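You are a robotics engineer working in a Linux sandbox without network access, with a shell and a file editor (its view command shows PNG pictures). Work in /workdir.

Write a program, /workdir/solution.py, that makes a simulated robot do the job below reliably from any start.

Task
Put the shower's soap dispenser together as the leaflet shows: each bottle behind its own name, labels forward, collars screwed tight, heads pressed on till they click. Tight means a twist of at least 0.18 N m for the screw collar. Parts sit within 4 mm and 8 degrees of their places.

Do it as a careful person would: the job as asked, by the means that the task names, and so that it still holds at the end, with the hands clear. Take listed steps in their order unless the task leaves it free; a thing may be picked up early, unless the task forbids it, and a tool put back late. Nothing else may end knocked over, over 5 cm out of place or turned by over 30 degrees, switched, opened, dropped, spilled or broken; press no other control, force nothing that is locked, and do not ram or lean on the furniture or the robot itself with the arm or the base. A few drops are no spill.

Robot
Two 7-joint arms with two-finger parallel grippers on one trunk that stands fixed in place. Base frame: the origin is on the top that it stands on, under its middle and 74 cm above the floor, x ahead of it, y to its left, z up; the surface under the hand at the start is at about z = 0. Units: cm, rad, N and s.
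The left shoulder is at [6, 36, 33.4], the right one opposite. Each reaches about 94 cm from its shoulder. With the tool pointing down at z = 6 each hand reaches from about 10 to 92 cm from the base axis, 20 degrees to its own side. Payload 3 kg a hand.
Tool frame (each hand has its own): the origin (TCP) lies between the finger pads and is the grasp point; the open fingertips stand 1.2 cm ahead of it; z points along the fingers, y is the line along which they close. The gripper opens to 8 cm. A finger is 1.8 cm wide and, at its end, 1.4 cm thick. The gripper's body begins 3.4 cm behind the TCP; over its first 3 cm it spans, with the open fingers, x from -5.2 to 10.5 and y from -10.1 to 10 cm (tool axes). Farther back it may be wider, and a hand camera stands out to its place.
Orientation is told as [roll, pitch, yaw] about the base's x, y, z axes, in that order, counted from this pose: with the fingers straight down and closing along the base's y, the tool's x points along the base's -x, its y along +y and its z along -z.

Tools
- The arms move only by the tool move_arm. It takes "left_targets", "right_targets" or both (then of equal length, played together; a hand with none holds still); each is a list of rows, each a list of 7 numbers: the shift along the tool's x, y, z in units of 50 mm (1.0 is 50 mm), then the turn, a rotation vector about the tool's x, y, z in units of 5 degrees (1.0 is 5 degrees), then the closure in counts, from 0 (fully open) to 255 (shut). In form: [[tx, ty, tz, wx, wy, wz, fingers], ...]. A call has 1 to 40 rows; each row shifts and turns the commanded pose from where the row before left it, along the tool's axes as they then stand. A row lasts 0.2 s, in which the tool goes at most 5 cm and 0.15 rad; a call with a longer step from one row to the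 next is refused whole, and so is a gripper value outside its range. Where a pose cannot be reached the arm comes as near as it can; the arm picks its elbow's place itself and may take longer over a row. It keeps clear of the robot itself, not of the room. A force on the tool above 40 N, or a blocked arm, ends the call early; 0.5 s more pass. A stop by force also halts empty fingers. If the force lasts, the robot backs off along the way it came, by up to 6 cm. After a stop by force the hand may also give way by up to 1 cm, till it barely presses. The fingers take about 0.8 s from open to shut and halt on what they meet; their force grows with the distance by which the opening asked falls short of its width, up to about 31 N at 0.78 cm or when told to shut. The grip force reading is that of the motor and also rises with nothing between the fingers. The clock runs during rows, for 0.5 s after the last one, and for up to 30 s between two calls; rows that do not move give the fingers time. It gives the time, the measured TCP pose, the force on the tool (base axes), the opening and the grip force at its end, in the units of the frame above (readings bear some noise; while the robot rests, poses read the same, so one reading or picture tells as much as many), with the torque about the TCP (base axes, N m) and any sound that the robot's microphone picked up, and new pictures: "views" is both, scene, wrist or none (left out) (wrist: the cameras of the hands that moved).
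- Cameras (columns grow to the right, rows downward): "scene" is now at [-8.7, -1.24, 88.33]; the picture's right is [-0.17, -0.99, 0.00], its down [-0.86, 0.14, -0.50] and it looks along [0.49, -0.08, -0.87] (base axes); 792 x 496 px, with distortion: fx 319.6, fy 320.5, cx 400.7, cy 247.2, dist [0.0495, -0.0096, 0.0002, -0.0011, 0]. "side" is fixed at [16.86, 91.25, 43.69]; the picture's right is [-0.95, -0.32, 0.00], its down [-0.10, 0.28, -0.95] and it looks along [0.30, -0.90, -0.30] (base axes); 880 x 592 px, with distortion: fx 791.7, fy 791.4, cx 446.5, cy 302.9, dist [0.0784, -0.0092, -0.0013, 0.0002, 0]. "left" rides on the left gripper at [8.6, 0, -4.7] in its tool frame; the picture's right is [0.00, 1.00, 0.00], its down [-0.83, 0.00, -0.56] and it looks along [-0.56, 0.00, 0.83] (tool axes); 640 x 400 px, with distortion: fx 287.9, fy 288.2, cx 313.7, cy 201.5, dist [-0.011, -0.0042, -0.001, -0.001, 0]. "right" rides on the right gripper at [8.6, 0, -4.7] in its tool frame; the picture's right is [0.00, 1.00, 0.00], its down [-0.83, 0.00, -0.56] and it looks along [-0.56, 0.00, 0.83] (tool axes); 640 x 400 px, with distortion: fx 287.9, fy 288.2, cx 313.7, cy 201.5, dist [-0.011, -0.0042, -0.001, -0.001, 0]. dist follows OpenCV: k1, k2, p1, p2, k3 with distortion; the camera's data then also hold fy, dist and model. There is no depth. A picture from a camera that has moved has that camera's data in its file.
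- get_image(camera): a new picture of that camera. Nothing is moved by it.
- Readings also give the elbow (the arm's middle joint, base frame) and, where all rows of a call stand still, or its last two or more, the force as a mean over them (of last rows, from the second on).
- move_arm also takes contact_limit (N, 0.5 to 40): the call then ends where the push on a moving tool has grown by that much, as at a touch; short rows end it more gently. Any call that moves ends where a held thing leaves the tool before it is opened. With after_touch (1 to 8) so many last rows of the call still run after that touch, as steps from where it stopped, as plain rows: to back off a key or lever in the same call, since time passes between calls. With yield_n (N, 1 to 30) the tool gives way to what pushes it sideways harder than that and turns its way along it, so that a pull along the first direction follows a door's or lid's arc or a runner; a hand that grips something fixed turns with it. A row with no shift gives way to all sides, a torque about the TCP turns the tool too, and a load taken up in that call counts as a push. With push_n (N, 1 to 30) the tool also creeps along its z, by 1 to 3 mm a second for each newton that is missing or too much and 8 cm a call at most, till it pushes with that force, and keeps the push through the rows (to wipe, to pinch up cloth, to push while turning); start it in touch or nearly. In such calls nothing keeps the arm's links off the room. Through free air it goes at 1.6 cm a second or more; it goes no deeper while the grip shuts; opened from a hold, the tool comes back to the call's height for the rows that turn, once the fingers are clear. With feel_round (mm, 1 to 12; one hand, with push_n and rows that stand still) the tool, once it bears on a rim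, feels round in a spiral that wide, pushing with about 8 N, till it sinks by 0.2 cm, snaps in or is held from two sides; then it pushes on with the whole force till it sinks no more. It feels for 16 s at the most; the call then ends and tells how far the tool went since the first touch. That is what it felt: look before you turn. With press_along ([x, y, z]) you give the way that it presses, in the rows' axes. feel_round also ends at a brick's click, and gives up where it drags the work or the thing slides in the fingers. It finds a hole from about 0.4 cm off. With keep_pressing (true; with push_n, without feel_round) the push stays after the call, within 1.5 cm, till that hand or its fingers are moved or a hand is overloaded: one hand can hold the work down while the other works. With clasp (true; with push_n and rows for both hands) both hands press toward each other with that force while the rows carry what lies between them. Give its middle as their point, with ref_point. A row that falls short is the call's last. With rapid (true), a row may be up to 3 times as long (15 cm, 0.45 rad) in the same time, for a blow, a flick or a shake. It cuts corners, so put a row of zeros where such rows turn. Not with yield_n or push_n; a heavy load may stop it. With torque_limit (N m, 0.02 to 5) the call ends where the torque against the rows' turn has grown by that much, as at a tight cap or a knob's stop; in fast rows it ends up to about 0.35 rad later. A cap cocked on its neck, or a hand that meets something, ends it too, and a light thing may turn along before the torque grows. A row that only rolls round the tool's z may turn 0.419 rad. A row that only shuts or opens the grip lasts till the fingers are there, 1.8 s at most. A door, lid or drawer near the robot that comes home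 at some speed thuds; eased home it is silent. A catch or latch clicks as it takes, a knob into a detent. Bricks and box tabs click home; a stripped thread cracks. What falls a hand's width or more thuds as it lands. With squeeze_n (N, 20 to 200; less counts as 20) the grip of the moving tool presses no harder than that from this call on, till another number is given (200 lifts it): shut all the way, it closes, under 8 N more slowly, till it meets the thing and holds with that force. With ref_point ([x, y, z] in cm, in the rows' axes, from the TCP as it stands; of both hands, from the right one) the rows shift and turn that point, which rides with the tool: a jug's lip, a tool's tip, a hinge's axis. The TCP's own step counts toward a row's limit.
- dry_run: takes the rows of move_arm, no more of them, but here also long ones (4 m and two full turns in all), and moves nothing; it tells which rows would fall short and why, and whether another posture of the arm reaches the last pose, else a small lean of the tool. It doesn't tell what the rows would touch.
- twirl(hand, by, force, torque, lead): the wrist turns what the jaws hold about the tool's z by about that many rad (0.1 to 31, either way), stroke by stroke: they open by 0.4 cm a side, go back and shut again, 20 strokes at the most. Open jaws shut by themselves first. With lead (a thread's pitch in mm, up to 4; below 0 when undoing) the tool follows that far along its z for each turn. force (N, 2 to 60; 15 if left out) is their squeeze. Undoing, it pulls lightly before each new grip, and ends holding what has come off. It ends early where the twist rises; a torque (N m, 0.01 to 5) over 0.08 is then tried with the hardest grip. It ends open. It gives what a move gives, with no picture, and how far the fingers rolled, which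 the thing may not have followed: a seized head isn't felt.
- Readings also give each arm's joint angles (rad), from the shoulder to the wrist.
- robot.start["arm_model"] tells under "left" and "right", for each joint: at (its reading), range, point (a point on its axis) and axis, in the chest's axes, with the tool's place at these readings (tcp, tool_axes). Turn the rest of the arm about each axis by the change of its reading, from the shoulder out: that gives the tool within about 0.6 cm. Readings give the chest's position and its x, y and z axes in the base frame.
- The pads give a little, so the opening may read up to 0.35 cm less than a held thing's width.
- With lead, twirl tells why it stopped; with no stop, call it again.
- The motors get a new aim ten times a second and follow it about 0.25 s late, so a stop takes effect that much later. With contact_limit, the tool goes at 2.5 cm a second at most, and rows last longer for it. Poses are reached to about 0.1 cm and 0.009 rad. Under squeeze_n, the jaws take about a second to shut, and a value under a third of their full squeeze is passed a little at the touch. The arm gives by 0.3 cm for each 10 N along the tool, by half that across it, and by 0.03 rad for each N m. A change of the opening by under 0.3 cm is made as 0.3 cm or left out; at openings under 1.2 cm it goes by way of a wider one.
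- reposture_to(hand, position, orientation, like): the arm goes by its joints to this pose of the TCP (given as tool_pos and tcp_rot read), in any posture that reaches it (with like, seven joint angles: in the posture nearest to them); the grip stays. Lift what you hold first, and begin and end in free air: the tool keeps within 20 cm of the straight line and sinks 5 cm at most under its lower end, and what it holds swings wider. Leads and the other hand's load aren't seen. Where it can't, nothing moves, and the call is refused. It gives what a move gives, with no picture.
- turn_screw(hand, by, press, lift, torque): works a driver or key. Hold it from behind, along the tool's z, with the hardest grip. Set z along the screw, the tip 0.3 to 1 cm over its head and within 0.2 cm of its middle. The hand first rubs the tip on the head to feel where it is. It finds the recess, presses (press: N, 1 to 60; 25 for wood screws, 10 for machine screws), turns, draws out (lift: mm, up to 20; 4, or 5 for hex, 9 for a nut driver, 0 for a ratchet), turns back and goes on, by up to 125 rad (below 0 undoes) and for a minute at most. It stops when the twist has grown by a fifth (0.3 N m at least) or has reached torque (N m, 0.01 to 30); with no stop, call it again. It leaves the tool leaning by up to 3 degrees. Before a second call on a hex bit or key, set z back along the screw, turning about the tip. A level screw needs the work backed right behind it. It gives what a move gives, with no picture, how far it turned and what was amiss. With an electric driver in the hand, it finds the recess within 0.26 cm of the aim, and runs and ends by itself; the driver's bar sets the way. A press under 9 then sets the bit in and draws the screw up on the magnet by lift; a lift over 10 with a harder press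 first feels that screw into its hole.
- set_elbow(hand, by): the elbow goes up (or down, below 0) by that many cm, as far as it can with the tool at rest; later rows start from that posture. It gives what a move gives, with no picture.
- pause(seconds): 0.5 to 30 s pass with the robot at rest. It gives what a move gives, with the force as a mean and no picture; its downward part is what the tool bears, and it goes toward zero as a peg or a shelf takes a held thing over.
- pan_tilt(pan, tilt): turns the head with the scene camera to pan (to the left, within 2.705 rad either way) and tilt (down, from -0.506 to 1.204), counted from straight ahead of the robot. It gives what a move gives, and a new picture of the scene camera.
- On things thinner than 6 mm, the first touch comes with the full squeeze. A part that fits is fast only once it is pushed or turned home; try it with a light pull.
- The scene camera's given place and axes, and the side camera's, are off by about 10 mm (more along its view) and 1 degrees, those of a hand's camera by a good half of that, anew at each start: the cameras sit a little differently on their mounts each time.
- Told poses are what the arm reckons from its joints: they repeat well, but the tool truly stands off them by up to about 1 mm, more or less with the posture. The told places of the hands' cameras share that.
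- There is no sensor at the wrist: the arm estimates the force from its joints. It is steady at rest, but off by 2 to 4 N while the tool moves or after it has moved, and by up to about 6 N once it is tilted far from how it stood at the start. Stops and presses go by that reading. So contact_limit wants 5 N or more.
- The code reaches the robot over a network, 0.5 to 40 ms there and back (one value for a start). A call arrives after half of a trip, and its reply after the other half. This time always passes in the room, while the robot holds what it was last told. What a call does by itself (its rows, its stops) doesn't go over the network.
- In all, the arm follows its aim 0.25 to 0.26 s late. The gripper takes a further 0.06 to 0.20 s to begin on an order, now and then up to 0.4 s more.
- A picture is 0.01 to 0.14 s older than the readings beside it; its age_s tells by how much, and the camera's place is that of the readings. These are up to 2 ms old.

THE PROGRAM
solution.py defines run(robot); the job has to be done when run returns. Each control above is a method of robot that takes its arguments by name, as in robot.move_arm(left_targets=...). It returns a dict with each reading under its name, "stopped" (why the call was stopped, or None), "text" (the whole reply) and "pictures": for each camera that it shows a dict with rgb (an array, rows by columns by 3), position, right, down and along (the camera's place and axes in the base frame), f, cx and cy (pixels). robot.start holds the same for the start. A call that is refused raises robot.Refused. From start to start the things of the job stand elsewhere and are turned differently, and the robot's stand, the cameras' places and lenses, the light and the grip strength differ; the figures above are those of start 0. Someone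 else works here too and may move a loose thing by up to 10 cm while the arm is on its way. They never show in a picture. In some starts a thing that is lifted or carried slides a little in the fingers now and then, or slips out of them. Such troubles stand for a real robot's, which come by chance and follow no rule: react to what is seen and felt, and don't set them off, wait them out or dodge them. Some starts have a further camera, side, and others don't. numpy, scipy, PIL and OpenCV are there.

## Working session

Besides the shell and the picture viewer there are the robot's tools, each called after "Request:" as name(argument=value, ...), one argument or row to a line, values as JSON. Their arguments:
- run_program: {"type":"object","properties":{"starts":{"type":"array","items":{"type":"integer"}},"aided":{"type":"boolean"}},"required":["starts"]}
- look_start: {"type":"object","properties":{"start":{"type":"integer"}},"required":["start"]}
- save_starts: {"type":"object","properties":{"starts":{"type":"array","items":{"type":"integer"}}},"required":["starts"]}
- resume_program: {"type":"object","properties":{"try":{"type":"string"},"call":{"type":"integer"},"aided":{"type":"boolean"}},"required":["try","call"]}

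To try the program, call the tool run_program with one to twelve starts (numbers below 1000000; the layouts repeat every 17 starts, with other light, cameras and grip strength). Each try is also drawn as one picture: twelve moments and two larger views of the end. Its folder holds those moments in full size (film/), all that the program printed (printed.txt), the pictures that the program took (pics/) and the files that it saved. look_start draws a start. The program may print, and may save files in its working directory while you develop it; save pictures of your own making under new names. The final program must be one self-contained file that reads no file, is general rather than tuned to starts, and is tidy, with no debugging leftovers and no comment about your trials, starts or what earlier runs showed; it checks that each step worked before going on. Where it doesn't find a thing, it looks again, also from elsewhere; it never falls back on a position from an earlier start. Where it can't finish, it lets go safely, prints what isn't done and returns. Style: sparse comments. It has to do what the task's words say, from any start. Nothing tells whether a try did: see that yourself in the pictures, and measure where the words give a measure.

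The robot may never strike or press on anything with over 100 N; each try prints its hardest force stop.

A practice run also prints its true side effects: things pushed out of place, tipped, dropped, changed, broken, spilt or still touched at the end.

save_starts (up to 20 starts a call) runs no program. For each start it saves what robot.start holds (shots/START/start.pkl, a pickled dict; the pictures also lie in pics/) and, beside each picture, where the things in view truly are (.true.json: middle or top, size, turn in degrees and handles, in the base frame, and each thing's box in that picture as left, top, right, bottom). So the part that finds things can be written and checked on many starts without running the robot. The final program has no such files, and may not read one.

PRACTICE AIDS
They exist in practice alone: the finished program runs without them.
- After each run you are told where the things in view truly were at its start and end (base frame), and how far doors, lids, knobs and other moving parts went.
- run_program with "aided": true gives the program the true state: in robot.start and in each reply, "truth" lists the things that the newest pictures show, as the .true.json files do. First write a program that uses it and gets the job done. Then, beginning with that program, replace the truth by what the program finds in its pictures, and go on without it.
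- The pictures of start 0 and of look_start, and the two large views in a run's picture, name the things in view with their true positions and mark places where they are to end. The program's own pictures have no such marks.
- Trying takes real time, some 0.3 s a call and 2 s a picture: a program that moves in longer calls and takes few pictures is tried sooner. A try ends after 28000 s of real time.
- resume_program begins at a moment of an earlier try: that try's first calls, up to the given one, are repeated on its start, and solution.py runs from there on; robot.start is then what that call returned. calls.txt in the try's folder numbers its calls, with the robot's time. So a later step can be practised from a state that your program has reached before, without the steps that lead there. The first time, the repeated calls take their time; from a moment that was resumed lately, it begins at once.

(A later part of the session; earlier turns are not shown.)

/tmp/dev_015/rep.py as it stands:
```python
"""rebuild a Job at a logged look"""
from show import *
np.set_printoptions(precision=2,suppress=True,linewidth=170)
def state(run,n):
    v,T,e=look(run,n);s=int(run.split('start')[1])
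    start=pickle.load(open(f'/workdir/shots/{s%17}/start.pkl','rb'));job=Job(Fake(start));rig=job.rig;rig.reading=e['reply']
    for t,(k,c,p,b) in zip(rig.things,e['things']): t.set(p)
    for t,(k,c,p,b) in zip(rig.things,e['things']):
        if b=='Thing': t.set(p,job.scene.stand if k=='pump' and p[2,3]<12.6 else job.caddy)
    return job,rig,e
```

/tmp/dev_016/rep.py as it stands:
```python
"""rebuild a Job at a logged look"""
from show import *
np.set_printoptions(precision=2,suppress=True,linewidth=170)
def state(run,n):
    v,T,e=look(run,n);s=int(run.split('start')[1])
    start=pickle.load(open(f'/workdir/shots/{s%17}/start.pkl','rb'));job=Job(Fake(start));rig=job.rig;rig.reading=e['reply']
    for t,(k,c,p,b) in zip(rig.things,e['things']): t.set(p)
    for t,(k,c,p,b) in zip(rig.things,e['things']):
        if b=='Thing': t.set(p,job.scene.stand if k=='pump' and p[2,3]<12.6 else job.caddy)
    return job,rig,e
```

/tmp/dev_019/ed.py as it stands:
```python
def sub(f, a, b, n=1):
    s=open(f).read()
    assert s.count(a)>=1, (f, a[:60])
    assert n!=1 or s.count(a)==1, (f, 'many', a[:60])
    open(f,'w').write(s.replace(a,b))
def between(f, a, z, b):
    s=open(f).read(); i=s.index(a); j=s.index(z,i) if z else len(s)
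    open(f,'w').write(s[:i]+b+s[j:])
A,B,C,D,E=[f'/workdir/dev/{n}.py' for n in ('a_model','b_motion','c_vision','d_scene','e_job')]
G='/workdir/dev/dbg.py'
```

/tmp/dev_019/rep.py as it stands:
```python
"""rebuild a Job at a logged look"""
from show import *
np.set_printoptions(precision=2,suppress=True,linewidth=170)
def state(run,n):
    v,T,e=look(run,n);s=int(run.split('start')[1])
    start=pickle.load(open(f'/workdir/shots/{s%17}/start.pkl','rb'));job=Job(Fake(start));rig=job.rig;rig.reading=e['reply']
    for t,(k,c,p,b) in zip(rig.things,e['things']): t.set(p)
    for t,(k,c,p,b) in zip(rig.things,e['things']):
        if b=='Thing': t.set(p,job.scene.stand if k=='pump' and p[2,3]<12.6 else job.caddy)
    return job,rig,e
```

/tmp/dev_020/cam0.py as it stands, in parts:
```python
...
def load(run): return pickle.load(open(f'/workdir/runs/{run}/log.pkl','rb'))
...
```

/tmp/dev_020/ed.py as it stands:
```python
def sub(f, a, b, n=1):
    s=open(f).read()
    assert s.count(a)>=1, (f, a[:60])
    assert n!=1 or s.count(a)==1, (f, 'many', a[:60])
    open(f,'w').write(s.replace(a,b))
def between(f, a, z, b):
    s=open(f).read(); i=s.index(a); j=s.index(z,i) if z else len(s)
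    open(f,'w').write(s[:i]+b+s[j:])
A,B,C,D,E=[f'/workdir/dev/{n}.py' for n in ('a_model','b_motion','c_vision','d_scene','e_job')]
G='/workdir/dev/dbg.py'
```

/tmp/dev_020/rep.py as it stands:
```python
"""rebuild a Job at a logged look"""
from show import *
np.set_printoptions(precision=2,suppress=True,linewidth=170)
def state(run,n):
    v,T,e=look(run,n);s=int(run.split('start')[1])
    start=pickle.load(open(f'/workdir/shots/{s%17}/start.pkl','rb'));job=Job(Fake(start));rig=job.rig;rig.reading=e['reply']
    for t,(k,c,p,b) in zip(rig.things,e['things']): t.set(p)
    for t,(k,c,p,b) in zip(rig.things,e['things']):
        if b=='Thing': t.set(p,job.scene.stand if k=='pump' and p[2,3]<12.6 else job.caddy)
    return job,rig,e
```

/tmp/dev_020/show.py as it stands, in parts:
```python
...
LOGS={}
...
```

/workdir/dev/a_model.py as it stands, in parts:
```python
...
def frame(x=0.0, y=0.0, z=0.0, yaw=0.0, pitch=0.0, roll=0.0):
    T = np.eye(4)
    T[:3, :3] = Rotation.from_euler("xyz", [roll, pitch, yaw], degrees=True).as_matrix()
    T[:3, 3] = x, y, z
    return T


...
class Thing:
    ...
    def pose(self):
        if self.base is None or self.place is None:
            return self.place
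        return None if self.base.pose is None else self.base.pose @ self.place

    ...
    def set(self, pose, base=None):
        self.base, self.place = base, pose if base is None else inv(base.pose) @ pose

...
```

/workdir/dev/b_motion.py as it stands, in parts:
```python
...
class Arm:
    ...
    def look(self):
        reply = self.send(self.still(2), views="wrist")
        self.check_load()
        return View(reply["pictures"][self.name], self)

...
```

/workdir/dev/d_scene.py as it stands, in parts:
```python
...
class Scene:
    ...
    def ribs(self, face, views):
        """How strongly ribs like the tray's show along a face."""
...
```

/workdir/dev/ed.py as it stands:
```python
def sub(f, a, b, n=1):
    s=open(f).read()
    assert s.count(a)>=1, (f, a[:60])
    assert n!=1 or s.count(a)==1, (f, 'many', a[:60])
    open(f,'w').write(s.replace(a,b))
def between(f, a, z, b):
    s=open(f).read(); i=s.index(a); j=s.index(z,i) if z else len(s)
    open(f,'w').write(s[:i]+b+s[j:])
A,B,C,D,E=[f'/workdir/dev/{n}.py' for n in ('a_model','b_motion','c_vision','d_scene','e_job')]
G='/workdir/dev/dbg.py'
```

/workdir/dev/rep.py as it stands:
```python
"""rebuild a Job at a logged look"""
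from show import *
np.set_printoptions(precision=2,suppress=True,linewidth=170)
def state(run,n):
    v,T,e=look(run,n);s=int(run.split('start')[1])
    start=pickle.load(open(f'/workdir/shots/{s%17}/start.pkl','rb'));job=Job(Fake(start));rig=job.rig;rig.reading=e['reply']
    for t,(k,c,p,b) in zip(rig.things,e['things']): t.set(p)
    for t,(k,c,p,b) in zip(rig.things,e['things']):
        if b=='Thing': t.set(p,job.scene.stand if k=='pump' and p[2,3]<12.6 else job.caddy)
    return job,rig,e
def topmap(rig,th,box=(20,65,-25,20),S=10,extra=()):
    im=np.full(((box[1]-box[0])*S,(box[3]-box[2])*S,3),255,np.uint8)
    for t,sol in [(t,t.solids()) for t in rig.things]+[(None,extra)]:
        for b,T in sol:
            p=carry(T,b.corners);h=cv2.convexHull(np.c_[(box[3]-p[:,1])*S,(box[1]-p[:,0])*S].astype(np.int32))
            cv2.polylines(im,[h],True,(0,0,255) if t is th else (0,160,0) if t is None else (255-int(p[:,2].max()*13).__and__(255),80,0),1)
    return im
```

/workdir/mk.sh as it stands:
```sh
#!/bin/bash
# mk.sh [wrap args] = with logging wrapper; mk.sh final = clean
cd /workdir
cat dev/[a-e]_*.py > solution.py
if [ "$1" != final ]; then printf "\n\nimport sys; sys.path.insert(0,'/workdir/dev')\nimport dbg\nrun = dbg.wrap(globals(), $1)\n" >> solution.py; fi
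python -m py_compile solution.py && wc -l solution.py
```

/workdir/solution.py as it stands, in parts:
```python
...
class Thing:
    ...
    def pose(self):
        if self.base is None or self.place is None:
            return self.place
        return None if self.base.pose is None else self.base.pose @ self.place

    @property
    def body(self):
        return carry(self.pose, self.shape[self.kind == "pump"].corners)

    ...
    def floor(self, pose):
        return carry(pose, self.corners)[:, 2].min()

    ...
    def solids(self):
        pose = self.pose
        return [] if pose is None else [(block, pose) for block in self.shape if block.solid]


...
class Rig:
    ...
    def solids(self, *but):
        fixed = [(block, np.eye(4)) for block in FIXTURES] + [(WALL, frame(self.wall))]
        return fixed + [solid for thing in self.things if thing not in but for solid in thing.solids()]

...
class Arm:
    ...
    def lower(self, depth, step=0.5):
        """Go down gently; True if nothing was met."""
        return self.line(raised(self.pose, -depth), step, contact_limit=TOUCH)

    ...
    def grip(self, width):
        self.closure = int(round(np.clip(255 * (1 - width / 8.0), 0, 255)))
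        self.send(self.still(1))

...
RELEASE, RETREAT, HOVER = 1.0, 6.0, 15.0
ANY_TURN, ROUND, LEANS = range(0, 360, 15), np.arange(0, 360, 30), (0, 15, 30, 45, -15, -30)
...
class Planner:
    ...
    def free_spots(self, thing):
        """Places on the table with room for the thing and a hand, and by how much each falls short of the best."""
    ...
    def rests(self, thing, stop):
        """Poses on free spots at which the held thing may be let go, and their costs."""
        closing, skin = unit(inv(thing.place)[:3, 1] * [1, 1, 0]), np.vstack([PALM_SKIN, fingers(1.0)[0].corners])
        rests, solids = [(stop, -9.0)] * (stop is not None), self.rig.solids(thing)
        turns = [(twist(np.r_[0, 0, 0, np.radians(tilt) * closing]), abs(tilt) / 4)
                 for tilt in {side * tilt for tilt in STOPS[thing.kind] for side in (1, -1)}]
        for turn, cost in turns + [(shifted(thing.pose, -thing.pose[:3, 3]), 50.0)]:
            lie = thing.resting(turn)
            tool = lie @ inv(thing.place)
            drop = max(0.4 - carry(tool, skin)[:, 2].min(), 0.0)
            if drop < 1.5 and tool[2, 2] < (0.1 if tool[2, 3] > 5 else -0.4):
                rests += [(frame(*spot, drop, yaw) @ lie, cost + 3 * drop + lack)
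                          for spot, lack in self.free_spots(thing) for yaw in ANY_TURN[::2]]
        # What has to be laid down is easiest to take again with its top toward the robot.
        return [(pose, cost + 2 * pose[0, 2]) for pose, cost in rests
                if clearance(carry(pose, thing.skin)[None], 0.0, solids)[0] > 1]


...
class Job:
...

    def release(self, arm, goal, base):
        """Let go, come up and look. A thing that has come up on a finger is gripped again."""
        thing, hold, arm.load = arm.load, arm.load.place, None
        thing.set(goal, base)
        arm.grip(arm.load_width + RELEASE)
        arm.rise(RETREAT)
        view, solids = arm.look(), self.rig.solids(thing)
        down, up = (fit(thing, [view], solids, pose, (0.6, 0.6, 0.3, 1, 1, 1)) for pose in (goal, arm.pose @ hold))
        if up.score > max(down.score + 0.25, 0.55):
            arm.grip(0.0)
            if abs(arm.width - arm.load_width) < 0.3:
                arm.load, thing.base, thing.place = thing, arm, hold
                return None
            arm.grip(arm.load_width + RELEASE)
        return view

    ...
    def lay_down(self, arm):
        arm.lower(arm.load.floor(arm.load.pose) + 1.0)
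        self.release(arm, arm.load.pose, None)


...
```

```bash
cd /workdir/dev && cat > ty5.py <<'E'
from rep import *
done=set();out=[]
for f in sorted(glob.glob('/workdir/runs/0[345]*_start*/log.pkl'))[::-1]:
    run=f.split('/')[3];s=int(run.split('start')[1])
    if s in done: continue
    try:
        look(run,0);L=LOGS[run]
        n=next(i for i,e in enumerate(L) if any(k=='tray' and p is not None for k,c,p,b in e['things']))
        if n<8 or n>22: continue
        job,rig,e=state(run,n);sc=job.scene;V=[look(run,i)[0] for i in range(n)]
        for v in V: v.arm.fix=[x for x in L[:n+1] if x['hand']==v.arm.name][-1]['fix']
        a=[sc.ribs(sc.tray.pose@frame(z=2.1),[v]) for v in V];done.add(s);out.append(f"{s}:{max(a):.2f}/{sum(x>.1 for x in a)}")
    except Exception as ex: pass
    LOGS.clear()
print(len(out),' '.join(out))
E
timeout 570 python ty5.py
```

```text
25 6:0.69/8 2:0.69/10 11:0.61/8 0:0.58/8 7:0.60/8 16:0.56/10 15:0.69/8 10:0.59/10 9:0.64/6 5:0.56/10 13:0.54/9 1:0.66/2 94:0.70/6 90:0.61/10 86:0.66/3 84:0.63/10 83:0.59/8 78:0.55/10 70:0.59/8 66:0.63/8 79:0.51/4 76:0.59/9 72:0.59/10 68:0.63/8 64:0.46/9
```

```bash
cd /workdir/dev && cat > /tmp/p.py <<'E'
from ed import *
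sub(B,'''        rests, solids = [(stop, -9.0)] * (stop is not None), self.rig.solids(thing)
''','''        rests, solids = [(stop, -9.0)] * (stop is not None), self.rig.solids(thing)
        spots = self.free_spots(thing) + [(thing.body.mean(0)[:2], 30.0)]
''')
sub(B,'''                rests += [(frame(*spot, drop, yaw) @ lie, cost + 3 * drop + lack)
                          for spot, lack in self.free_spots(thing) for yaw in ANY_TURN[::2]]''','''                rests += [(frame(*spot, drop, yaw) @ lie, cost + 3 * drop + lack) for spot, lack in spots for yaw in ROUND]''')
sub(B,'"""Poses on free spots at which the held thing may be let go, and their costs."""','"""Poses on free spots, or at a pinch right under it, at which the held thing may be let go, and their costs."""')
sub(E,'''        arm.lower(arm.load.floor(arm.load.pose) + 1.0)
        self.release(arm, arm.load.pose, None)''','''        arm.lower(arm.load.floor(arm.load.pose) + 1.0)
        self.release(arm, arm.load.pose, None, 4 * RELEASE)''')
sub(E,"    def release(self, arm, goal, base):","    def release(self, arm, goal, base, play=RELEASE):")
sub(E,'''        thing.set(goal, base)
        arm.grip(arm.load_width + RELEASE)''','''        thing.set(goal, base)
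        arm.grip(arm.load_width + play)''')
sub(E,'''                return None
            arm.grip(arm.load_width + RELEASE)
        return view''','''                return None
            arm.grip(arm.load_width + play)
        return view''')
E
PYTHONPATH=. python /tmp/p.py && cd .. && ./mk.sh "script='x6.py'" && awk 'length>128' solution.py | head
```

```text
1935 solution.py
        """How shut fingertips best move a thing to where there is room, or a tray back onto its floor: from behind or on top."""
```

Request:
run_program(
  starts=[6,11,23,3],
  aided=true,
)

```text
start 6: the program ran to its end; ended at 532 s after 312 calls; force stops 0; side effects: pump tray was dropped, not set down; picture: runs/058_start6/film.png
truly, at the start (base frame, cm): dispenser caddy middle [47.1, -8.7, 1.8], turned -91.0 degrees; drip tray middle [27.8, -12.8, 1.1], turned -115.0 degrees; green dispenser bottle middle [49.0, 17.8, 6.1], turned 107.0 degrees; dip pump middle [45.4, -33.4, 8.8], turned -60.0 degrees; orange dispenser bottle middle [27.1, 12.4, 6.1], turned -88.0 degrees; dip pump middle [48.3, -38.6, 8.8], turned -60.0 degrees; blue dispenser bottle middle [33.5, 4.7, 6.1], turned 173.0 degrees; dip pump middle [51.3, -43.8, 8.8], turned -60.0 degrees; screw collar middle [32.3, -28.5, 1.0], turned 94.0 degrees; pump head middle [22.0, -25.8, 1.1], turned -87.0 degrees; screw collar middle [34.9, -36.7, 1.0], turned 78.0 degrees; pump head middle [25.2, -30.8, 1.1], turned -63.0 degrees; screw collar middle [33.2, -45.4, 1.0], turned 109.0 degrees; pump head middle [26.7, -41.5, 1.1], turned -105.0 degrees; leaflet middle [69.1, 12.9, 13.3], turned -93.0 degrees; pump stand middle [48.3, -38.6, 6.1], turned -60.0 degrees
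truly, at the end (base frame, cm): dispenser caddy middle [47.1, -8.7, 1.8], turned -91.0 degrees; drip tray middle [26.5, 28.5, 1.1], turned -59.0 degrees; green dispenser bottle middle [49.0, 17.8, 6.1], turned 107.0 degrees; dip pump middle [45.4, -33.4, 8.8], turned -60.0 degrees; orange dispenser bottle middle [27.1, 12.4, 6.1], turned -88.0 degrees; dip pump middle [48.3, -38.6, 8.8], turned -60.0 degrees; blue dispenser bottle middle [33.5, 4.7, 6.1], turned 173.0 degrees; dip pump middle [51.3, -43.8, 8.8], turned -60.0 degrees; screw collar middle [32.3, -28.5, 1.0], turned 94.0 degrees; pump head middle [22.0, -25.8, 1.1], turned -87.0 degrees; screw collar middle [34.9, -36.7, 1.0], turned 78.0 degrees; pump head middle [25.2, -30.8, 1.1], turned -63.0 degrees; screw collar middle [33.2, -45.4, 1.0], turned 109.0 degrees; pump head middle [26.7, -41.5, 1.1], turned -105.0 degrees

start 11: the program ran to its end; ended at 567 s after 316 calls; force stops 0; side effects: pump tray was dropped, not set down; picture: runs/058_start11/film.png
truly, at the start (base frame, cm): dispenser caddy middle [58.9, -14.2, 1.8], turned 179.0 degrees; drip tray middle [24.0, -9.6, 1.1], turned -127.0 degrees; green dispenser bottle middle [44.9, 18.8, 6.1], turned -10.0 degrees; dip pump middle [47.5, -31.3, 8.8], turned -93.0 degrees; orange dispenser bottle middle [33.2, 7.7, 6.1], turned -35.0 degrees; dip pump middle [47.2, -37.3, 8.8], turned -93.0 degrees; blue dispenser bottle middle [51.2, -1.4, 6.1], turned -60.0 degrees; dip pump middle [47.0, -43.3, 8.8], turned -93.0 degrees; screw collar middle [33.4, -25.5, 1.0], turned 102.0 degrees; pump head middle [20.3, -23.3, 1.1], turned -117.0 degrees; screw collar middle [37.9, -35.3, 1.0], turned 167.0 degrees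; pump head middle [12.9, -23.1, 1.1], turned -115.0 degrees; screw collar middle [39.0, -44.6, 1.0], turned 91.0 degrees; pump head middle [23.2, -39.6, 1.1], turned -150.0 degrees; pump stand middle [47.2, -37.3, 6.1], turned -93.0 degrees; leaflet middle [62.1, 25.7, 13.3], turned -86.0 degrees
truly, at the end (base frame, cm):

start 23: the program ran to its end; ended at 665 s after 361 calls; force stops 0; side effects: none; picture: runs/058_start23/film.png
truly, at the start (base frame, cm): dispenser caddy middle [47.1, -8.7, 1.8], turned -91.0 degrees; drip tray middle [27.8, -12.8, 1.1], turned -115.0 degrees; green dispenser bottle middle [49.0, 17.8, 6.1], turned 107.0 degrees; dip pump middle [45.4, -33.4, 8.8], turned -60.0 degrees; orange dispenser bottle middle [27.1, 12.4, 6.1], turned -88.0 degrees; dip pump middle [48.3, -38.6, 8.8], turned -60.0 degrees; blue dispenser bottle middle [33.5, 4.7, 6.1], turned 173.0 degrees; dip pump middle [51.3, -43.8, 8.8], turned -60.0 degrees; screw collar middle [32.3, -28.5, 1.0], turned 94.0 degrees; pump head middle [22.0, -25.8, 1.1], turned -87.0 degrees; screw collar middle [34.9, -36.7, 1.0], turned 78.0 degrees; pump head middle [25.2, -30.8, 1.1], turned -63.0 degrees; screw collar middle [33.2, -45.4, 1.0], turned 109.0 degrees; pump head middle [26.7, -41.5, 1.1], turned -105.0 degrees; pump stand middle [48.3, -38.6, 6.1], turned -60.0 degrees; leaflet middle [69.1, 12.9, 13.3], turned -93.0 degrees
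truly, at the end (base frame, cm): dispenser caddy middle [47.1, -8.7, 1.8], turned -91.0 degrees; drip tray middle [22.9, 30.4, 1.1], turned -79.0 degrees; green dispenser bottle middle [49.0, 17.8, 6.1], turned 107.0 degrees; dip pump middle [45.4, -33.4, 8.8], turned -60.0 degrees; orange dispenser bottle middle [27.1, 12.4, 6.1], turned -88.0 degrees; dip pump middle [48.3, -38.6, 8.8], turned -60.0 degrees; blue dispenser bottle middle [33.5, 4.7, 6.1], turned 173.0 degrees; dip pump middle [51.3, -43.8, 8.8], turned -60.0 degrees; screw collar middle [32.3, -28.5, 1.0], turned 94.0 degrees; pump head middle [22.0, -25.8, 1.1], turned -87.0 degrees; screw collar middle [34.9, -36.7, 1.0], turned 78.0 degrees; pump head middle [25.2, -30.8, 1.1], turned -63.0 degrees; screw collar middle [33.2, -45.4, 1.0], turned 109.0 degrees; pump head middle [26.7, -41.5, 1.1], turned -105.0 degrees

start 3: the program ran to its end; ended at 498 s after 282 calls; force stops 0; side effects: pump tray was dropped, not set down; picture: runs/058_start3/film.png
truly, at the start (base frame, cm): dispenser caddy middle [44.6, 0.2, 1.8], turned -9.0 degrees; drip tray middle [15.7, 8.3, 1.1], turned -133.0 degrees; green dispenser bottle middle [38.8, 35.8, 6.1], turned -146.0 degrees; dip pump middle [41.1, -13.8, 8.8], turned -90.0 degrees; orange dispenser bottle middle [31.1, 25.2, 6.1], turned -65.0 degrees; dip pump middle [41.1, -19.8, 8.8], turned -90.0 degrees; blue dispenser bottle middle [42.4, 23.7, 6.1], turned -84.0 degrees; dip pump middle [41.1, -25.8, 8.8], turned -90.0 degrees; screw collar middle [26.9, -3.7, 1.0], turned 87.0 degrees; pump head middle [16.8, -4.8, 1.1], turned -70.0 degrees; screw collar middle [27.0, -11.4, 1.0], turned 87.0 degrees; pump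 head middle [13.5, -13.5, 1.1], turned -105.0 degrees; screw collar middle [28.8, -24.9, 1.0], turned 61.0 degrees; pump head middle [11.7, -18.2, 1.1], turned -87.0 degrees; leaflet middle [60.3, 35.9, 13.3], turned -82.0 degrees; pump stand middle [41.1, -19.8, 6.1], turned -90.0 degrees
truly, at the end (base frame, cm):
```

```bash
cd /workdir && for s in 6 11 23 3; do echo == $s; grep -E "PRINT|Error" runs/058_start$s/log.txt | grep -v "slipped out" | sed 's/PRINT //; s/^\[[^]]*\] //' | cut -c1-95 | grep -v "^DROP.*roll 0" | head -24; done
```

```text
== 6
STATE 0 [0. 0. 1.] [([27.8, -12.8, 1.1], -115.0, 0)]
STATE 0 [0. 0. 1.] [([27.9, -11.8, 1.1], -90.0, 0)]
STATE 0 [0. 0. 1.] [([27.5, -11.7, 1.1], -84.0, 0)]
STATE 0 [0. 0. 1.] [([27.6, -11.9, 1.1], -90.0, 0)]
STATE 0 [0. 0. 1.] [([28.1, -11.9, 1.1], -90.0, 0)]
STATE 0 [0. 0. 1.] [([27.9, -11.9, 1.1], -90.0, 0)]
STATE 0 [0. 0. 1.] [([27.7, -11.8, 1.1], -90.0, 0)]
DROP [29.1 25.8 13.5] roll 80 [0.9 0.5 0.2]
STATE 3 [0. 0. 1.] [([26.1, 24.3, 1.1], -36.0, 0)]
the tray is not where it was
STATE 0 [0. 0. 1.] [([26.1, 24.3, 1.1], -36.0, 0)]
DROP [ 29.1 -13.9  13.6] roll 80 [-0.5  0.9  0.2]
STATE 0 [0. 0. 1.] [([31.2, -11.6, 13.7], 45.0, 80)]
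DROP [29.  25.9 13.6] roll -80 [0.9 0.5 0.2]
LOOP DONE
== 11
STATE 0 [0. 0. 1.] [([24.0, -9.6, 1.1], -127.0, 0)]
STATE 0 [0. 0. 1.] [([34.1, -9.0, 1.1], -120.0, 0)]
STATE 0 [0. 0. 1.] [([34.0, -9.0, 1.1], -120.0, 0)]
STATE 0 [0. 0. 1.] [([34.0, -9.0, 1.1], -120.0, 0)]
STATE 0 [0. 0. 1.] [([33.9, -9.1, 1.1], -120.0, 0)]
STATE 0 [0. 0. 1.] [([34.1, -8.9, 1.1], -120.0, 0)]
STATE 0 [0. 0. 1.] [([34.0, -8.9, 1.1], -120.0, 0)]
DROP [20.8 -7.  13.7] roll 80 [ 0.5 -0.9  0.2]
STATE 0 [0. 0. 1.] [([19.8, -4.8, 1.1], -134.0, 0)]
DROP [22.6 33.  13.5] roll -80 [1.  0.  0.2]
STATE 3 [ 0. -0.  1.] [([19.8, 32.0, 1.1], 65.0, 0)]
no hand could take the tray from where it was
STATE 0 [0. 0. 1.] [([27.0, 43.4, 1.1], 61.0, 0)]
DROP [26.  22.9 13.6] roll 80 [0.9 0.5 0.2]
LOOP DONE
== 23
STATE 0 [0. 0. 1.] [([27.8, -12.8, 1.1], -115.0, 0)]
STATE 0 [0. 0. 1.] [([28.5, -12.1, 1.1], -123.0, 0)]
STATE 0 [0. 0. 1.] [([28.0, -11.8, 1.1], -120.0, 0)]
STATE 90 [-0.8  0.6  0. ] [([26.0, -11.0, 1.9], -124.0, 90)]
no hand could take the tray from where it was
STATE 0 [-0. -0.  1.] [([29.7, -13.3, 1.1], -121.0, 0)]
STATE 2 [-0.  0.  1.] [([28.1, -12.0, 1.1], -151.0, 0)]
STATE 3 [-0.  0.  1.] [([28.2, -12.1, 1.1], -146.0, 0)]
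STATE 2 [-0.  0.  1.] [([27.8, -11.4, 1.1], -145.0, 0)]
DROP [26.  29.  13.5] roll -80 [0.9 0.5 0.2]
STATE 0 [0. 0. 1.] [([23.7, 27.3, 1.1], 104.0, 0)]
no clear way for the right arm
no clear way for the right arm
DROP [28.  -9.7 13.6] roll -80 [ 0.  -1.   0.2]
STATE 90 [-0.3  1.  -0. ] [([27.8, -4.9, 1.9], -164.0, 90)]
no hand could take the tray from where it was
STATE 90 [-0.2  1.  -0. ] [([28.8, -8.9, 1.9], -166.0, 90)]
no hand could take the tray from where it was
STATE 3 [0. 0. 1.] [([29.8, -12.9, 1.1], -166.0, 0)]
DROP [25.7 30.1 13.6] roll 80 [ 1.  -0.   0.2]
LOOP DONE
== 3
STATE 0 [0. 0. 1.] [([15.7, 8.3, 1.1], -133.0, 0)]
STATE 0 [0. 0. 1.] [([58.2, -19.8, 1.1], 149.0, 0)]
STATE 3 [0. 0. 1.] [([58.1, -20.9, 1.1], 150.0, 0)]
STATE 0 [0. 0. 1.] [([58.7, -20.1, 1.1], 148.0, 0)]
STATE 1 [0. 0. 1.] [([58.0, -21.3, 1.1], 149.0, 0)]
STATE 3 [0. 0. 1.] [([58.1, -21.1, 1.1], 150.0, 0)]
STATE 0 [0. 0. 1.] [([58.7, -20.3, 1.1], 148.0, 0)]
DROP [ 58.  -23.2  13.5] roll 80 [-0.   1.   0.2]
STATE 5 [0.  0.1 1. ] [([58.6, -25.5, 1.1], 163.0, 0)]
DROP [ 58.  -23.3  13.6] roll 80 [0.  1.  0.2]
STATE 4 [0.  0.1 1. ] [([58.4, -26.9, 1.1], 157.0, 180)]
DROP [ 22.7 -45.   13.5] roll -80 [ 1.  -0.   0.2]
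LOOP DONE
```

```bash
cd /workdir/dev && cat > /tmp/p.py <<'E'
from ed import *
sub(B,'"""How shut fingertips best move a thing to where there is room, or a tray back onto its floor: from behind or on top."""','"""How shut fingertips best push or drag a thing to where there is room, or tip a tray back onto its floor."""')
E
PYTHONPATH=. python /tmp/p.py && cd .. && ./mk.sh final && awk 'length>128' solution.py | head -3; python -m pyflakes solution.py 2>&1 | head; cp solution.py v/final_059.py; mkdir -p v/bak059 && cp dev/[a-e]_*.py v/bak059/
```

```text
1930 solution.py
python3.13: No module named pyflakes
```

Request:
run_program(
  starts=[119,120,121,122,123,124],
)

```text
start 119: the program ran to its end; ended at 988 s after 469 calls; force stops 0; side effects: none; picture: runs/059_start119/film.png
truly, at the start (base frame, cm): dispenser caddy middle [42.0, -4.3, 1.8], turned -81.0 degrees; drip tray middle [23.5, -9.1, 1.1], turned -56.0 degrees; green dispenser bottle middle [40.4, 29.0, 6.1], turned 90.0 degrees; dip pump middle [54.7, -25.4, 8.8], turned -110.0 degrees; orange dispenser bottle middle [30.8, 24.3, 6.1], turned -74.0 degrees; dip pump middle [52.6, -31.0, 8.8], turned -110.0 degrees; blue dispenser bottle middle [47.0, 15.7, 6.1], turned -105.0 degrees; dip pump middle [50.5, -36.7, 8.8], turned -110.0 degrees; screw collar middle [35.5, -23.5, 1.0], turned 98.0 degrees; pump head middle [23.3, -24.6, 1.1], turned -113.0 degrees; screw collar middle [35.1, -30.0, 1.0], turned 73.0 degrees; pump head middle [34.6, -36.5, 1.1], turned -100.0 degrees; screw collar middle [41.5, -40.3, 1.0], turned 88.0 degrees; pump head middle [25.3, -38.2, 1.1], turned -62.0 degrees; pump stand middle [52.6, -31.0, 6.1], turned -110.0 degrees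; leaflet middle [68.0, 25.5, 13.3], turned -88.0 degrees
truly, at the end (base frame, cm): dispenser caddy middle [42.0, -4.3, 1.8], turned -81.0 degrees; drip tray middle [38.6, -4.8, 3.9], turned 99.0 degrees; green dispenser bottle middle [43.6, 3.8, 7.1], turned -81.0 degrees; dip pump middle [46.0, -11.5, 9.8], turned -90.0 degrees; orange dispenser bottle middle [44.7, -3.9, 7.1], turned -81.0 degrees; dip pump middle [44.7, -3.9, 9.8], turned -79.0 degrees; blue dispenser bottle middle [46.0, -11.6, 7.1], turned -80.0 degrees; dip pump middle [43.5, 3.8, 9.8], turned -69.0 degrees; screw collar middle [43.6, 3.8, 12.7], turned 122.0 degrees; pump head middle [42.1, 3.6, 17.6], turned -81.0 degrees; screw collar middle [44.7, -3.9, 12.7], turned 103.0 degrees; pump head middle [43.2, -4.2, 17.4], turned -81.0 degrees; screw collar middle [46.0, -11.6, 12.7], turned -162.0 degrees; pump head middle [44.5, -11.8, 17.4], turned -81.0 degrees

start 120: the program ran to its end; ended at 1220 s after 590 calls; force stops 0; side effects: none; picture: runs/059_start120/film.png
truly, at the start (base frame, cm): dispenser caddy middle [58.0, 5.6, 1.8], turned 179.0 degrees; drip tray middle [15.8, 4.4, 1.1], turned 80.0 degrees; green dispenser bottle middle [26.1, 30.4, 6.1], turned -93.0 degrees; dip pump middle [48.1, -14.0, 8.8], turned -62.0 degrees; orange dispenser bottle middle [37.2, 37.5, 6.1], turned -14.0 degrees; dip pump middle [50.9, -19.3, 8.8], turned -62.0 degrees; blue dispenser bottle middle [36.8, 22.7, 6.1], turned 96.0 degrees; dip pump middle [53.7, -24.7, 8.8], turned -62.0 degrees; screw collar middle [26.9, 2.0, 1.0], turned 118.0 degrees; pump head middle [31.4, -4.2, 1.1], turned -114.0 degrees; screw collar middle [37.9, -12.4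, 1.0], turned 99.0 degrees; pump head middle [27.6, -10.4, 1.1], turned -71.0 degrees; screw collar middle [34.6, -22.7, 1.0], turned 60.0 degrees; pump head middle [15.5, -11.3, 1.1], turned -123.0 degrees; pump stand middle [50.9, -19.3, 6.1], turned -62.0 degrees; leaflet middle [62.1, 39.5, 13.3], turned -91.0 degrees
truly, at the end (base frame, cm): dispenser caddy middle [58.0, 5.6, 1.8], turned 179.0 degrees; drip tray middle [58.1, 8.9, 3.9], turned 179.0 degrees; green dispenser bottle middle [68.3, 3.6, 9.7], turned 178.0 degrees; dip pump middle [50.2, 3.0, 9.8], turned -47.0 degrees; orange dispenser bottle middle [58.0, 2.8, 7.1], turned 179.0 degrees; dip pump middle [58.0, 2.8, 9.8], turned -48.0 degrees; blue dispenser bottle middle [50.2, 3.0, 7.1], turned 179.0 degrees; dip pump middle [68.3, 3.7, 12.4], turned -46.0 degrees; screw collar middle [58.0, 2.8, 12.7], turned 172.0 degrees; pump head middle [68.3, 5.1, 20.1], turned 178.0 degrees; screw collar middle [68.3, 3.6, 15.3], turned 68.0 degrees; pump head middle [58.0, 4.3, 17.5], turned 178.0 degrees; screw collar middle [50.2, 3.0, 12.7], turned 36.0 degrees; pump head middle [50.3, 4.5, 17.5], turned 179.0 degrees
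the tray has slipped out of the right hand
the orange bottle has slipped out of the left hand
the orange bottle has been put down, to be taken anew

start 121: the program ran to its end; ended at 1103 s after 522 calls; force stops 0; side effects: none; picture: runs/059_start121/film.png
truly, at the start (base frame, cm): dispenser caddy middle [46.0, -17.8, 1.8], turned 177.0 degrees; drip tray middle [19.0, -18.7, 1.1], turned 26.0 degrees; green dispenser bottle middle [44.7, 18.5, 6.1], turned -61.0 degrees; dip pump middle [46.0, -40.2, 8.8], turned -81.0 degrees; orange dispenser bottle middle [27.0, -3.0, 6.1], turned 32.0 degrees; dip pump middle [47.0, -46.2, 8.8], turned -81.0 degrees; blue dispenser bottle middle [31.5, 11.8, 6.1], turned 172.0 degrees; dip pump middle [47.9, -52.1, 8.8], turned -81.0 degrees; screw collar middle [33.1, -32.2, 1.0], turned 90.0 degrees; pump head middle [22.9, -33.6, 1.1], turned -64.0 degrees; screw collar middle [39.0, -31.5, 1.0], turned 75.0 degrees; pump head middle [25.9, -41.4, 1.1], turned 91.0 degrees; screw collar middle [34.0, -49.9, 1.0], turned 81.0 degrees; pump head middle [33.5, -43.4, 1.1], turned -72.0 degrees; leaflet middle [62.8, 15.9, 13.3], turned -100.0 degrees; pump stand middle [47.0, -46.2, 6.1], turned -81.0 degrees
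truly, at the end (base frame, cm): dispenser caddy middle [46.0, -17.8, 1.8], turned 177.0 degrees; drip tray middle [46.2, -14.4, 3.9], turned -3.0 degrees; green dispenser bottle middle [53.7, -20.9, 7.1], turned 178.0 degrees; dip pump middle [38.1, -20.1, 9.8], turned -52.0 degrees; orange dispenser bottle middle [45.9, -20.6, 7.1], turned 177.0 degrees; dip pump middle [45.9, -20.5, 9.8], turned -49.0 degrees; blue dispenser bottle middle [38.1, -20.1, 7.1], turned 177.0 degrees; dip pump middle [53.7, -20.9, 9.8], turned -46.0 degrees; screw collar middle [53.7, -20.9, 12.7], turned 100.0 degrees; pump head middle [38.2, -18.6, 17.5], turned 176.0 degrees; screw collar middle [45.9, -20.6, 12.7], turned 97.0 degrees; pump head middle [46.0, -19.0, 17.4], turned 177.0 degrees; screw collar middle [38.1, -20.1, 12.7], turned 129.0 degrees; pump head middle [53.8, -19.4, 17.5], turned 176.0 degrees
the head has been put down, to be taken anew

start 122: the program ran to its end; ended at 1028 s after 502 calls; force stops 0; side effects: none; picture: runs/059_start122/film.png
truly, at the start (base frame, cm): dispenser caddy middle [44.6, 0.2, 1.8], turned -9.0 degrees; drip tray middle [15.7, 8.3, 1.1], turned -133.0 degrees; green dispenser bottle middle [38.8, 35.8, 6.1], turned -146.0 degrees; dip pump middle [41.1, -13.8, 8.8], turned -90.0 degrees; orange dispenser bottle middle [31.1, 25.2, 6.1], turned -65.0 degrees; dip pump middle [41.1, -19.8, 8.8], turned -90.0 degrees; blue dispenser bottle middle [42.4, 23.7, 6.1], turned -84.0 degrees; dip pump middle [41.1, -25.8, 8.8], turned -90.0 degrees; screw collar middle [26.8, -3.7, 1.0], turned 87.0 degrees; pump head middle [16.8, -4.8, 1.1], turned -70.0 degrees; screw collar middle [27.0, -11.4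, 1.0], turned 87.0 degrees; pump head middle [13.5, -13.5, 1.1], turned -105.0 degrees; screw collar middle [28.8, -24.9, 1.0], turned 61.0 degrees; pump head middle [11.7, -18.2, 1.1], turned -87.0 degrees; leaflet middle [60.3, 35.9, 13.3], turned -82.0 degrees; pump stand middle [41.1, -19.8, 6.1], turned -90.0 degrees
truly, at the end (base frame, cm): dispenser caddy middle [44.6, 0.2, 1.8], turned -9.0 degrees; drip tray middle [44.2, -3.2, 3.9], turned 171.0 degrees; green dispenser bottle middle [37.4, 4.2, 7.1], turned -8.0 degrees; dip pump middle [52.8, 1.6, 9.8], turned -78.0 degrees; orange dispenser bottle middle [45.1, 2.9, 7.1], turned -8.0 degrees; dip pump middle [45.1, 2.9, 9.8], turned -73.0 degrees; blue dispenser bottle middle [52.8, 1.7, 7.1], turned -8.0 degrees; dip pump middle [37.3, 4.1, 9.8], turned -67.0 degrees; screw collar middle [37.4, 4.2, 12.7], turned 105.0 degrees; pump head middle [37.1, 2.7, 17.4], turned -9.0 degrees; screw collar middle [45.1, 2.9, 12.7], turned 105.0 degrees; pump head middle [44.9, 1.4, 17.4], turned -6.0 degrees; screw collar middle [52.8, 1.7, 12.7], turned 92.0 degrees; pump head middle [52.5, 0.2, 17.5], turned -9.0 degrees

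start 123: the program ran to its end; ended at 1016 s after 482 calls; force stops 0; side effects: none; picture: runs/059_start123/film.png
truly, at the start (base frame, cm): dispenser caddy middle [39.5, -15.0, 1.8], turned -90.0 degrees; drip tray middle [25.7, -17.1, 1.1], turned 86.0 degrees; green dispenser bottle middle [44.6, 14.6, 6.1], turned 123.0 degrees; dip pump middle [50.2, -35.8, 8.8], turned -95.0 degrees; orange dispenser bottle middle [36.4, 14.7, 6.1], turned -99.0 degrees; dip pump middle [49.7, -41.8, 8.8], turned -95.0 degrees; blue dispenser bottle middle [31.9, 5.4, 6.1], turned -58.0 degrees; dip pump middle [49.2, -47.8, 8.8], turned -95.0 degrees; screw collar middle [32.8, -31.9, 1.0], turned -3.0 degrees; pump head middle [21.5, -31.6, 1.1], turned -119.0 degrees; screw collar middle [40.7, -37.2, 1.0], turned 98.0 degrees; pump head middle [26.5, -37.4, 1.1], turned -73.0 degrees; screw collar middle [38.5, -44.1, 1.0], turned 94.0 degrees; pump head middle [26.7, -47.0, 1.1], turned -93.0 degrees; pump stand middle [49.7, -41.8, 6.1], turned -95.0 degrees; leaflet middle [64.4, 1.1, 13.3], turned -100.0 degrees
truly, at the end (base frame, cm): dispenser caddy middle [39.5, -15.0, 1.8], turned -90.0 degrees; drip tray middle [36.0, -14.9, 3.9], turned 90.0 degrees; green dispenser bottle middle [42.3, -7.1, 7.1], turned -90.0 degrees; dip pump middle [42.3, -22.8, 9.8], turned -75.0 degrees; orange dispenser bottle middle [42.2, -15.0, 7.1], turned -90.0 degrees; dip pump middle [42.3, -15.0, 9.8], turned -62.0 degrees; blue dispenser bottle middle [42.3, -22.8, 7.1], turned -89.0 degrees; dip pump middle [42.3, -7.2, 9.8], turned -44.0 degrees; screw collar middle [42.3, -7.1, 12.7], turned 6.0 degrees; pump head middle [40.8, -22.8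, 17.5], turned -90.0 degrees; screw collar middle [42.2, -15.0, 12.7], turned 122.0 degrees; pump head middle [40.8, -15.0, 17.5], turned -90.0 degrees; screw collar middle [42.3, -22.8, 12.7], turned 121.0 degrees; pump head middle [40.8, -7.2, 17.6], turned -90.0 degrees

start 124: the program ran to its end; ended at 1114 s after 532 calls; force stops 0; side effects: none; picture: runs/059_start124/film.png
truly, at the start (base frame, cm): dispenser caddy middle [44.9, -17.0, 1.8], turned -176.0 degrees; drip tray middle [26.8, -4.5, 1.1], turned 173.0 degrees; green dispenser bottle middle [40.4, 25.9, 6.1], turned -100.0 degrees; dip pump middle [43.0, -35.3, 8.8], turned -79.0 degrees; orange dispenser bottle middle [22.8, 7.3, 6.1], turned -112.0 degrees; dip pump middle [44.2, -41.2, 8.8], turned -79.0 degrees; blue dispenser bottle middle [33.2, 15.5, 6.1], turned -134.0 degrees; dip pump middle [45.4, -47.1, 8.8], turned -79.0 degrees; screw collar middle [27.1, -18.4, 1.0], turned 115.0 degrees; pump head middle [17.4, -21.5, 1.1], turned -83.0 degrees; screw collar middle [34.3, -33.2, 1.0], turned 106.0 degrees; pump head middle [21.0, -26.6, 1.1], turned -113.0 degrees; screw collar middle [32.4, -43.1, 1.0], turned 82.0 degrees; pump head middle [25.2, -42.7, 1.1], turned -97.0 degrees; pump stand middle [44.2, -41.2, 6.1], turned -79.0 degrees; leaflet middle [66.3, 17.6, 13.3], turned -82.0 degrees
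truly, at the end (base frame, cm): dispenser caddy middle [44.9, -17.0, 1.8], turned -176.0 degrees; drip tray middle [44.8, -13.7, 3.9], turned -176.0 degrees; green dispenser bottle middle [53.0, -19.2, 7.1], turned -175.0 degrees; dip pump middle [37.4, -20.4, 9.8], turned -58.0 degrees; orange dispenser bottle middle [45.2, -19.8, 7.1], turned -176.0 degrees; dip pump middle [45.3, -19.8, 9.8], turned -59.0 degrees; blue dispenser bottle middle [37.4, -20.4, 7.1], turned -176.0 degrees; dip pump middle [52.9, -19.2, 9.8], turned -39.0 degrees; screw collar middle [53.0, -19.2, 12.7], turned 163.0 degrees; pump head middle [45.1, -18.4, 17.5], turned -174.0 degrees; screw collar middle [45.2, -19.8, 12.7], turned 119.0 degrees; pump head middle [37.3, -19.0, 17.5], turned -176.0 degrees; screw collar middle [37.4, -20.4, 12.7], turned 149.0 degrees; pump head middle [52.8, -17.8, 17.5], turned -176.0 degrees
the collar is not where it was
the head has been put down, to be taken anew
```

View /workdir/runs/059_start120/film.png

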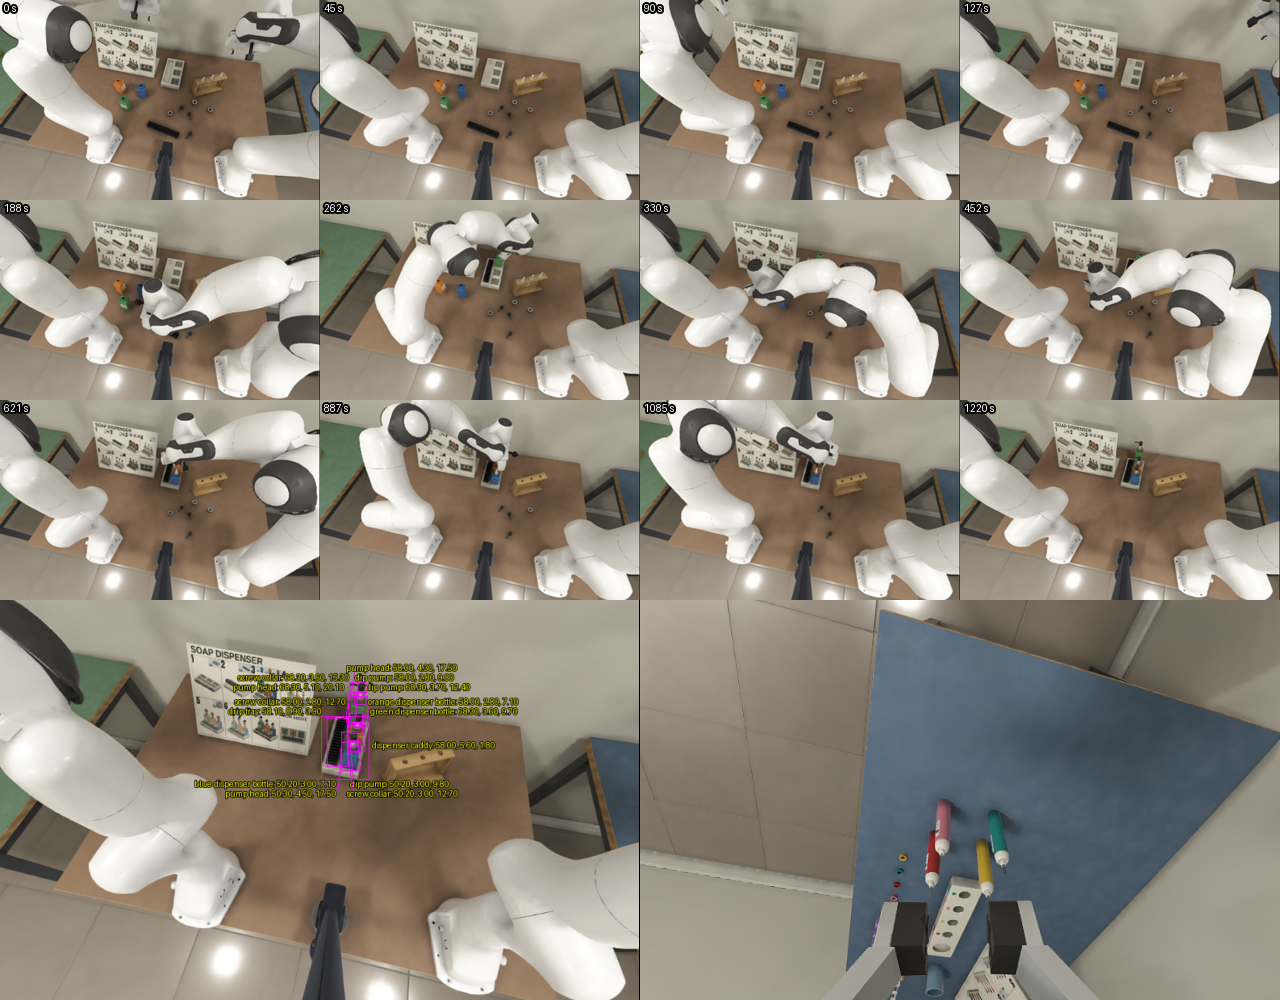

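```bash
cd /workdir/runs/059_start120 && ls | head; ls pics | tail -8; tail -75 calls.txt | cut -c1-150
```

```text
calls.txt
film
film.png
pics
printed.txt
solution.py
626_left.json
626_left.png
628_left.json
628_left.png
630_left.json
630_left.png
642_left.json
642_left.png
516 1121.2 s move_arm
517 1122.1 s move_arm
518 1123.1 s move_arm
519 1124.4 s move_arm
520 1125.5 s move_arm
521 1126.4 s move_arm
522 1132.8 s reposture_to
523 1134.0 s move_arm
524 1134.0 s dry_run
525 1135.0 s move_arm
526 1136.0 s move_arm
527 1137.5 s move_arm
528 1138.2 s move_arm
529 1139.2 s move_arm
530 1140.0 s move_arm
531 1141.7 s move_arm
532 1142.8 s move_arm
533 1144.1 s move_arm
534 1145.3 s move_arm
535 1149.4 s reposture_to
536 1150.3 s move_arm
537 1151.5 s move_arm
538 1152.4 s move_arm
539 1154.0 s move_arm
540 1154.9 s move_arm
541 1156.3 s move_arm
542 1158.6 s move_arm
543 1159.5 s move_arm
544 1160.3 s move_arm
545 1161.0 s move_arm
546 1162.6 s move_arm
547 1163.5 s move_arm
548 1164.4 s move_arm
549 1165.3 s move_arm
550 1166.3 s move_arm
551 1167.2 s move_arm
552 1168.1 s move_arm
553 1169.2 s move_arm
554 1170.6 s move_arm
555 1171.5 s move_arm
556 1172.4 s move_arm
557 1175.8 s move_arm
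558 1178.8 s reposture_to
559 1181.2 s move_arm
560 1181.2 s dry_run
561 1182.1 s move_arm
562 1183.1 s move_arm
563 1184.6 s move_arm
564 1185.4 s move_arm
565 1186.3 s move_arm
566 1187.1 s move_arm
567 1188.8 s move_arm
568 1190.5 s move_arm
569 1191.6 s move_arm
570 1192.8 s move_arm
571 1195.8 s reposture_to
572 1196.8 s move_arm
573 1197.8 s move_arm
574 1198.7 s move_arm
575 1200.3 s move_arm
576 1201.2 s move_arm
577 1202.6 s move_arm
578 1204.5 s move_arm
579 1205.5 s move_arm
580 1206.4 s move_arm
581 1207.3 s move_arm
582 1208.2 s move_arm
583 1209.2 s move_arm
584 1210.1 s move_arm
585 1211.5 s move_arm
586 1212.4 s move_arm
587 1213.3 s move_arm
588 1214.5 s move_arm
589 1216.9 s reposture_to
590 1220.0 s reposture_to
```

```bash
cd /workdir/runs/059_start120 && python - <<'E'
import glob,json,cv2,numpy as np
F=sorted(glob.glob('pics/*.png'))[-36:];ims=[]
for f in F:
    j=json.load(open(f[:-3]+'json'));im=cv2.resize(cv2.imread(f),(320,200));p=np.round(j['position'],0)
    cv2.putText(im,f[5:-4]+str(p),(3,14),0,.45,(0,255,255),1);ims.append(im)
cv2.imwrite('/workdir/v/a.png',np.vstack([np.hstack(ims[i:i+6]) for i in range(0,36,6)]))
print(j.keys())
E
```

```text
dict_keys(['position', 'right', 'down', 'along', 'f', 'cx', 'cy', 'fy', 'dist', 'model', 'age_s'])
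```

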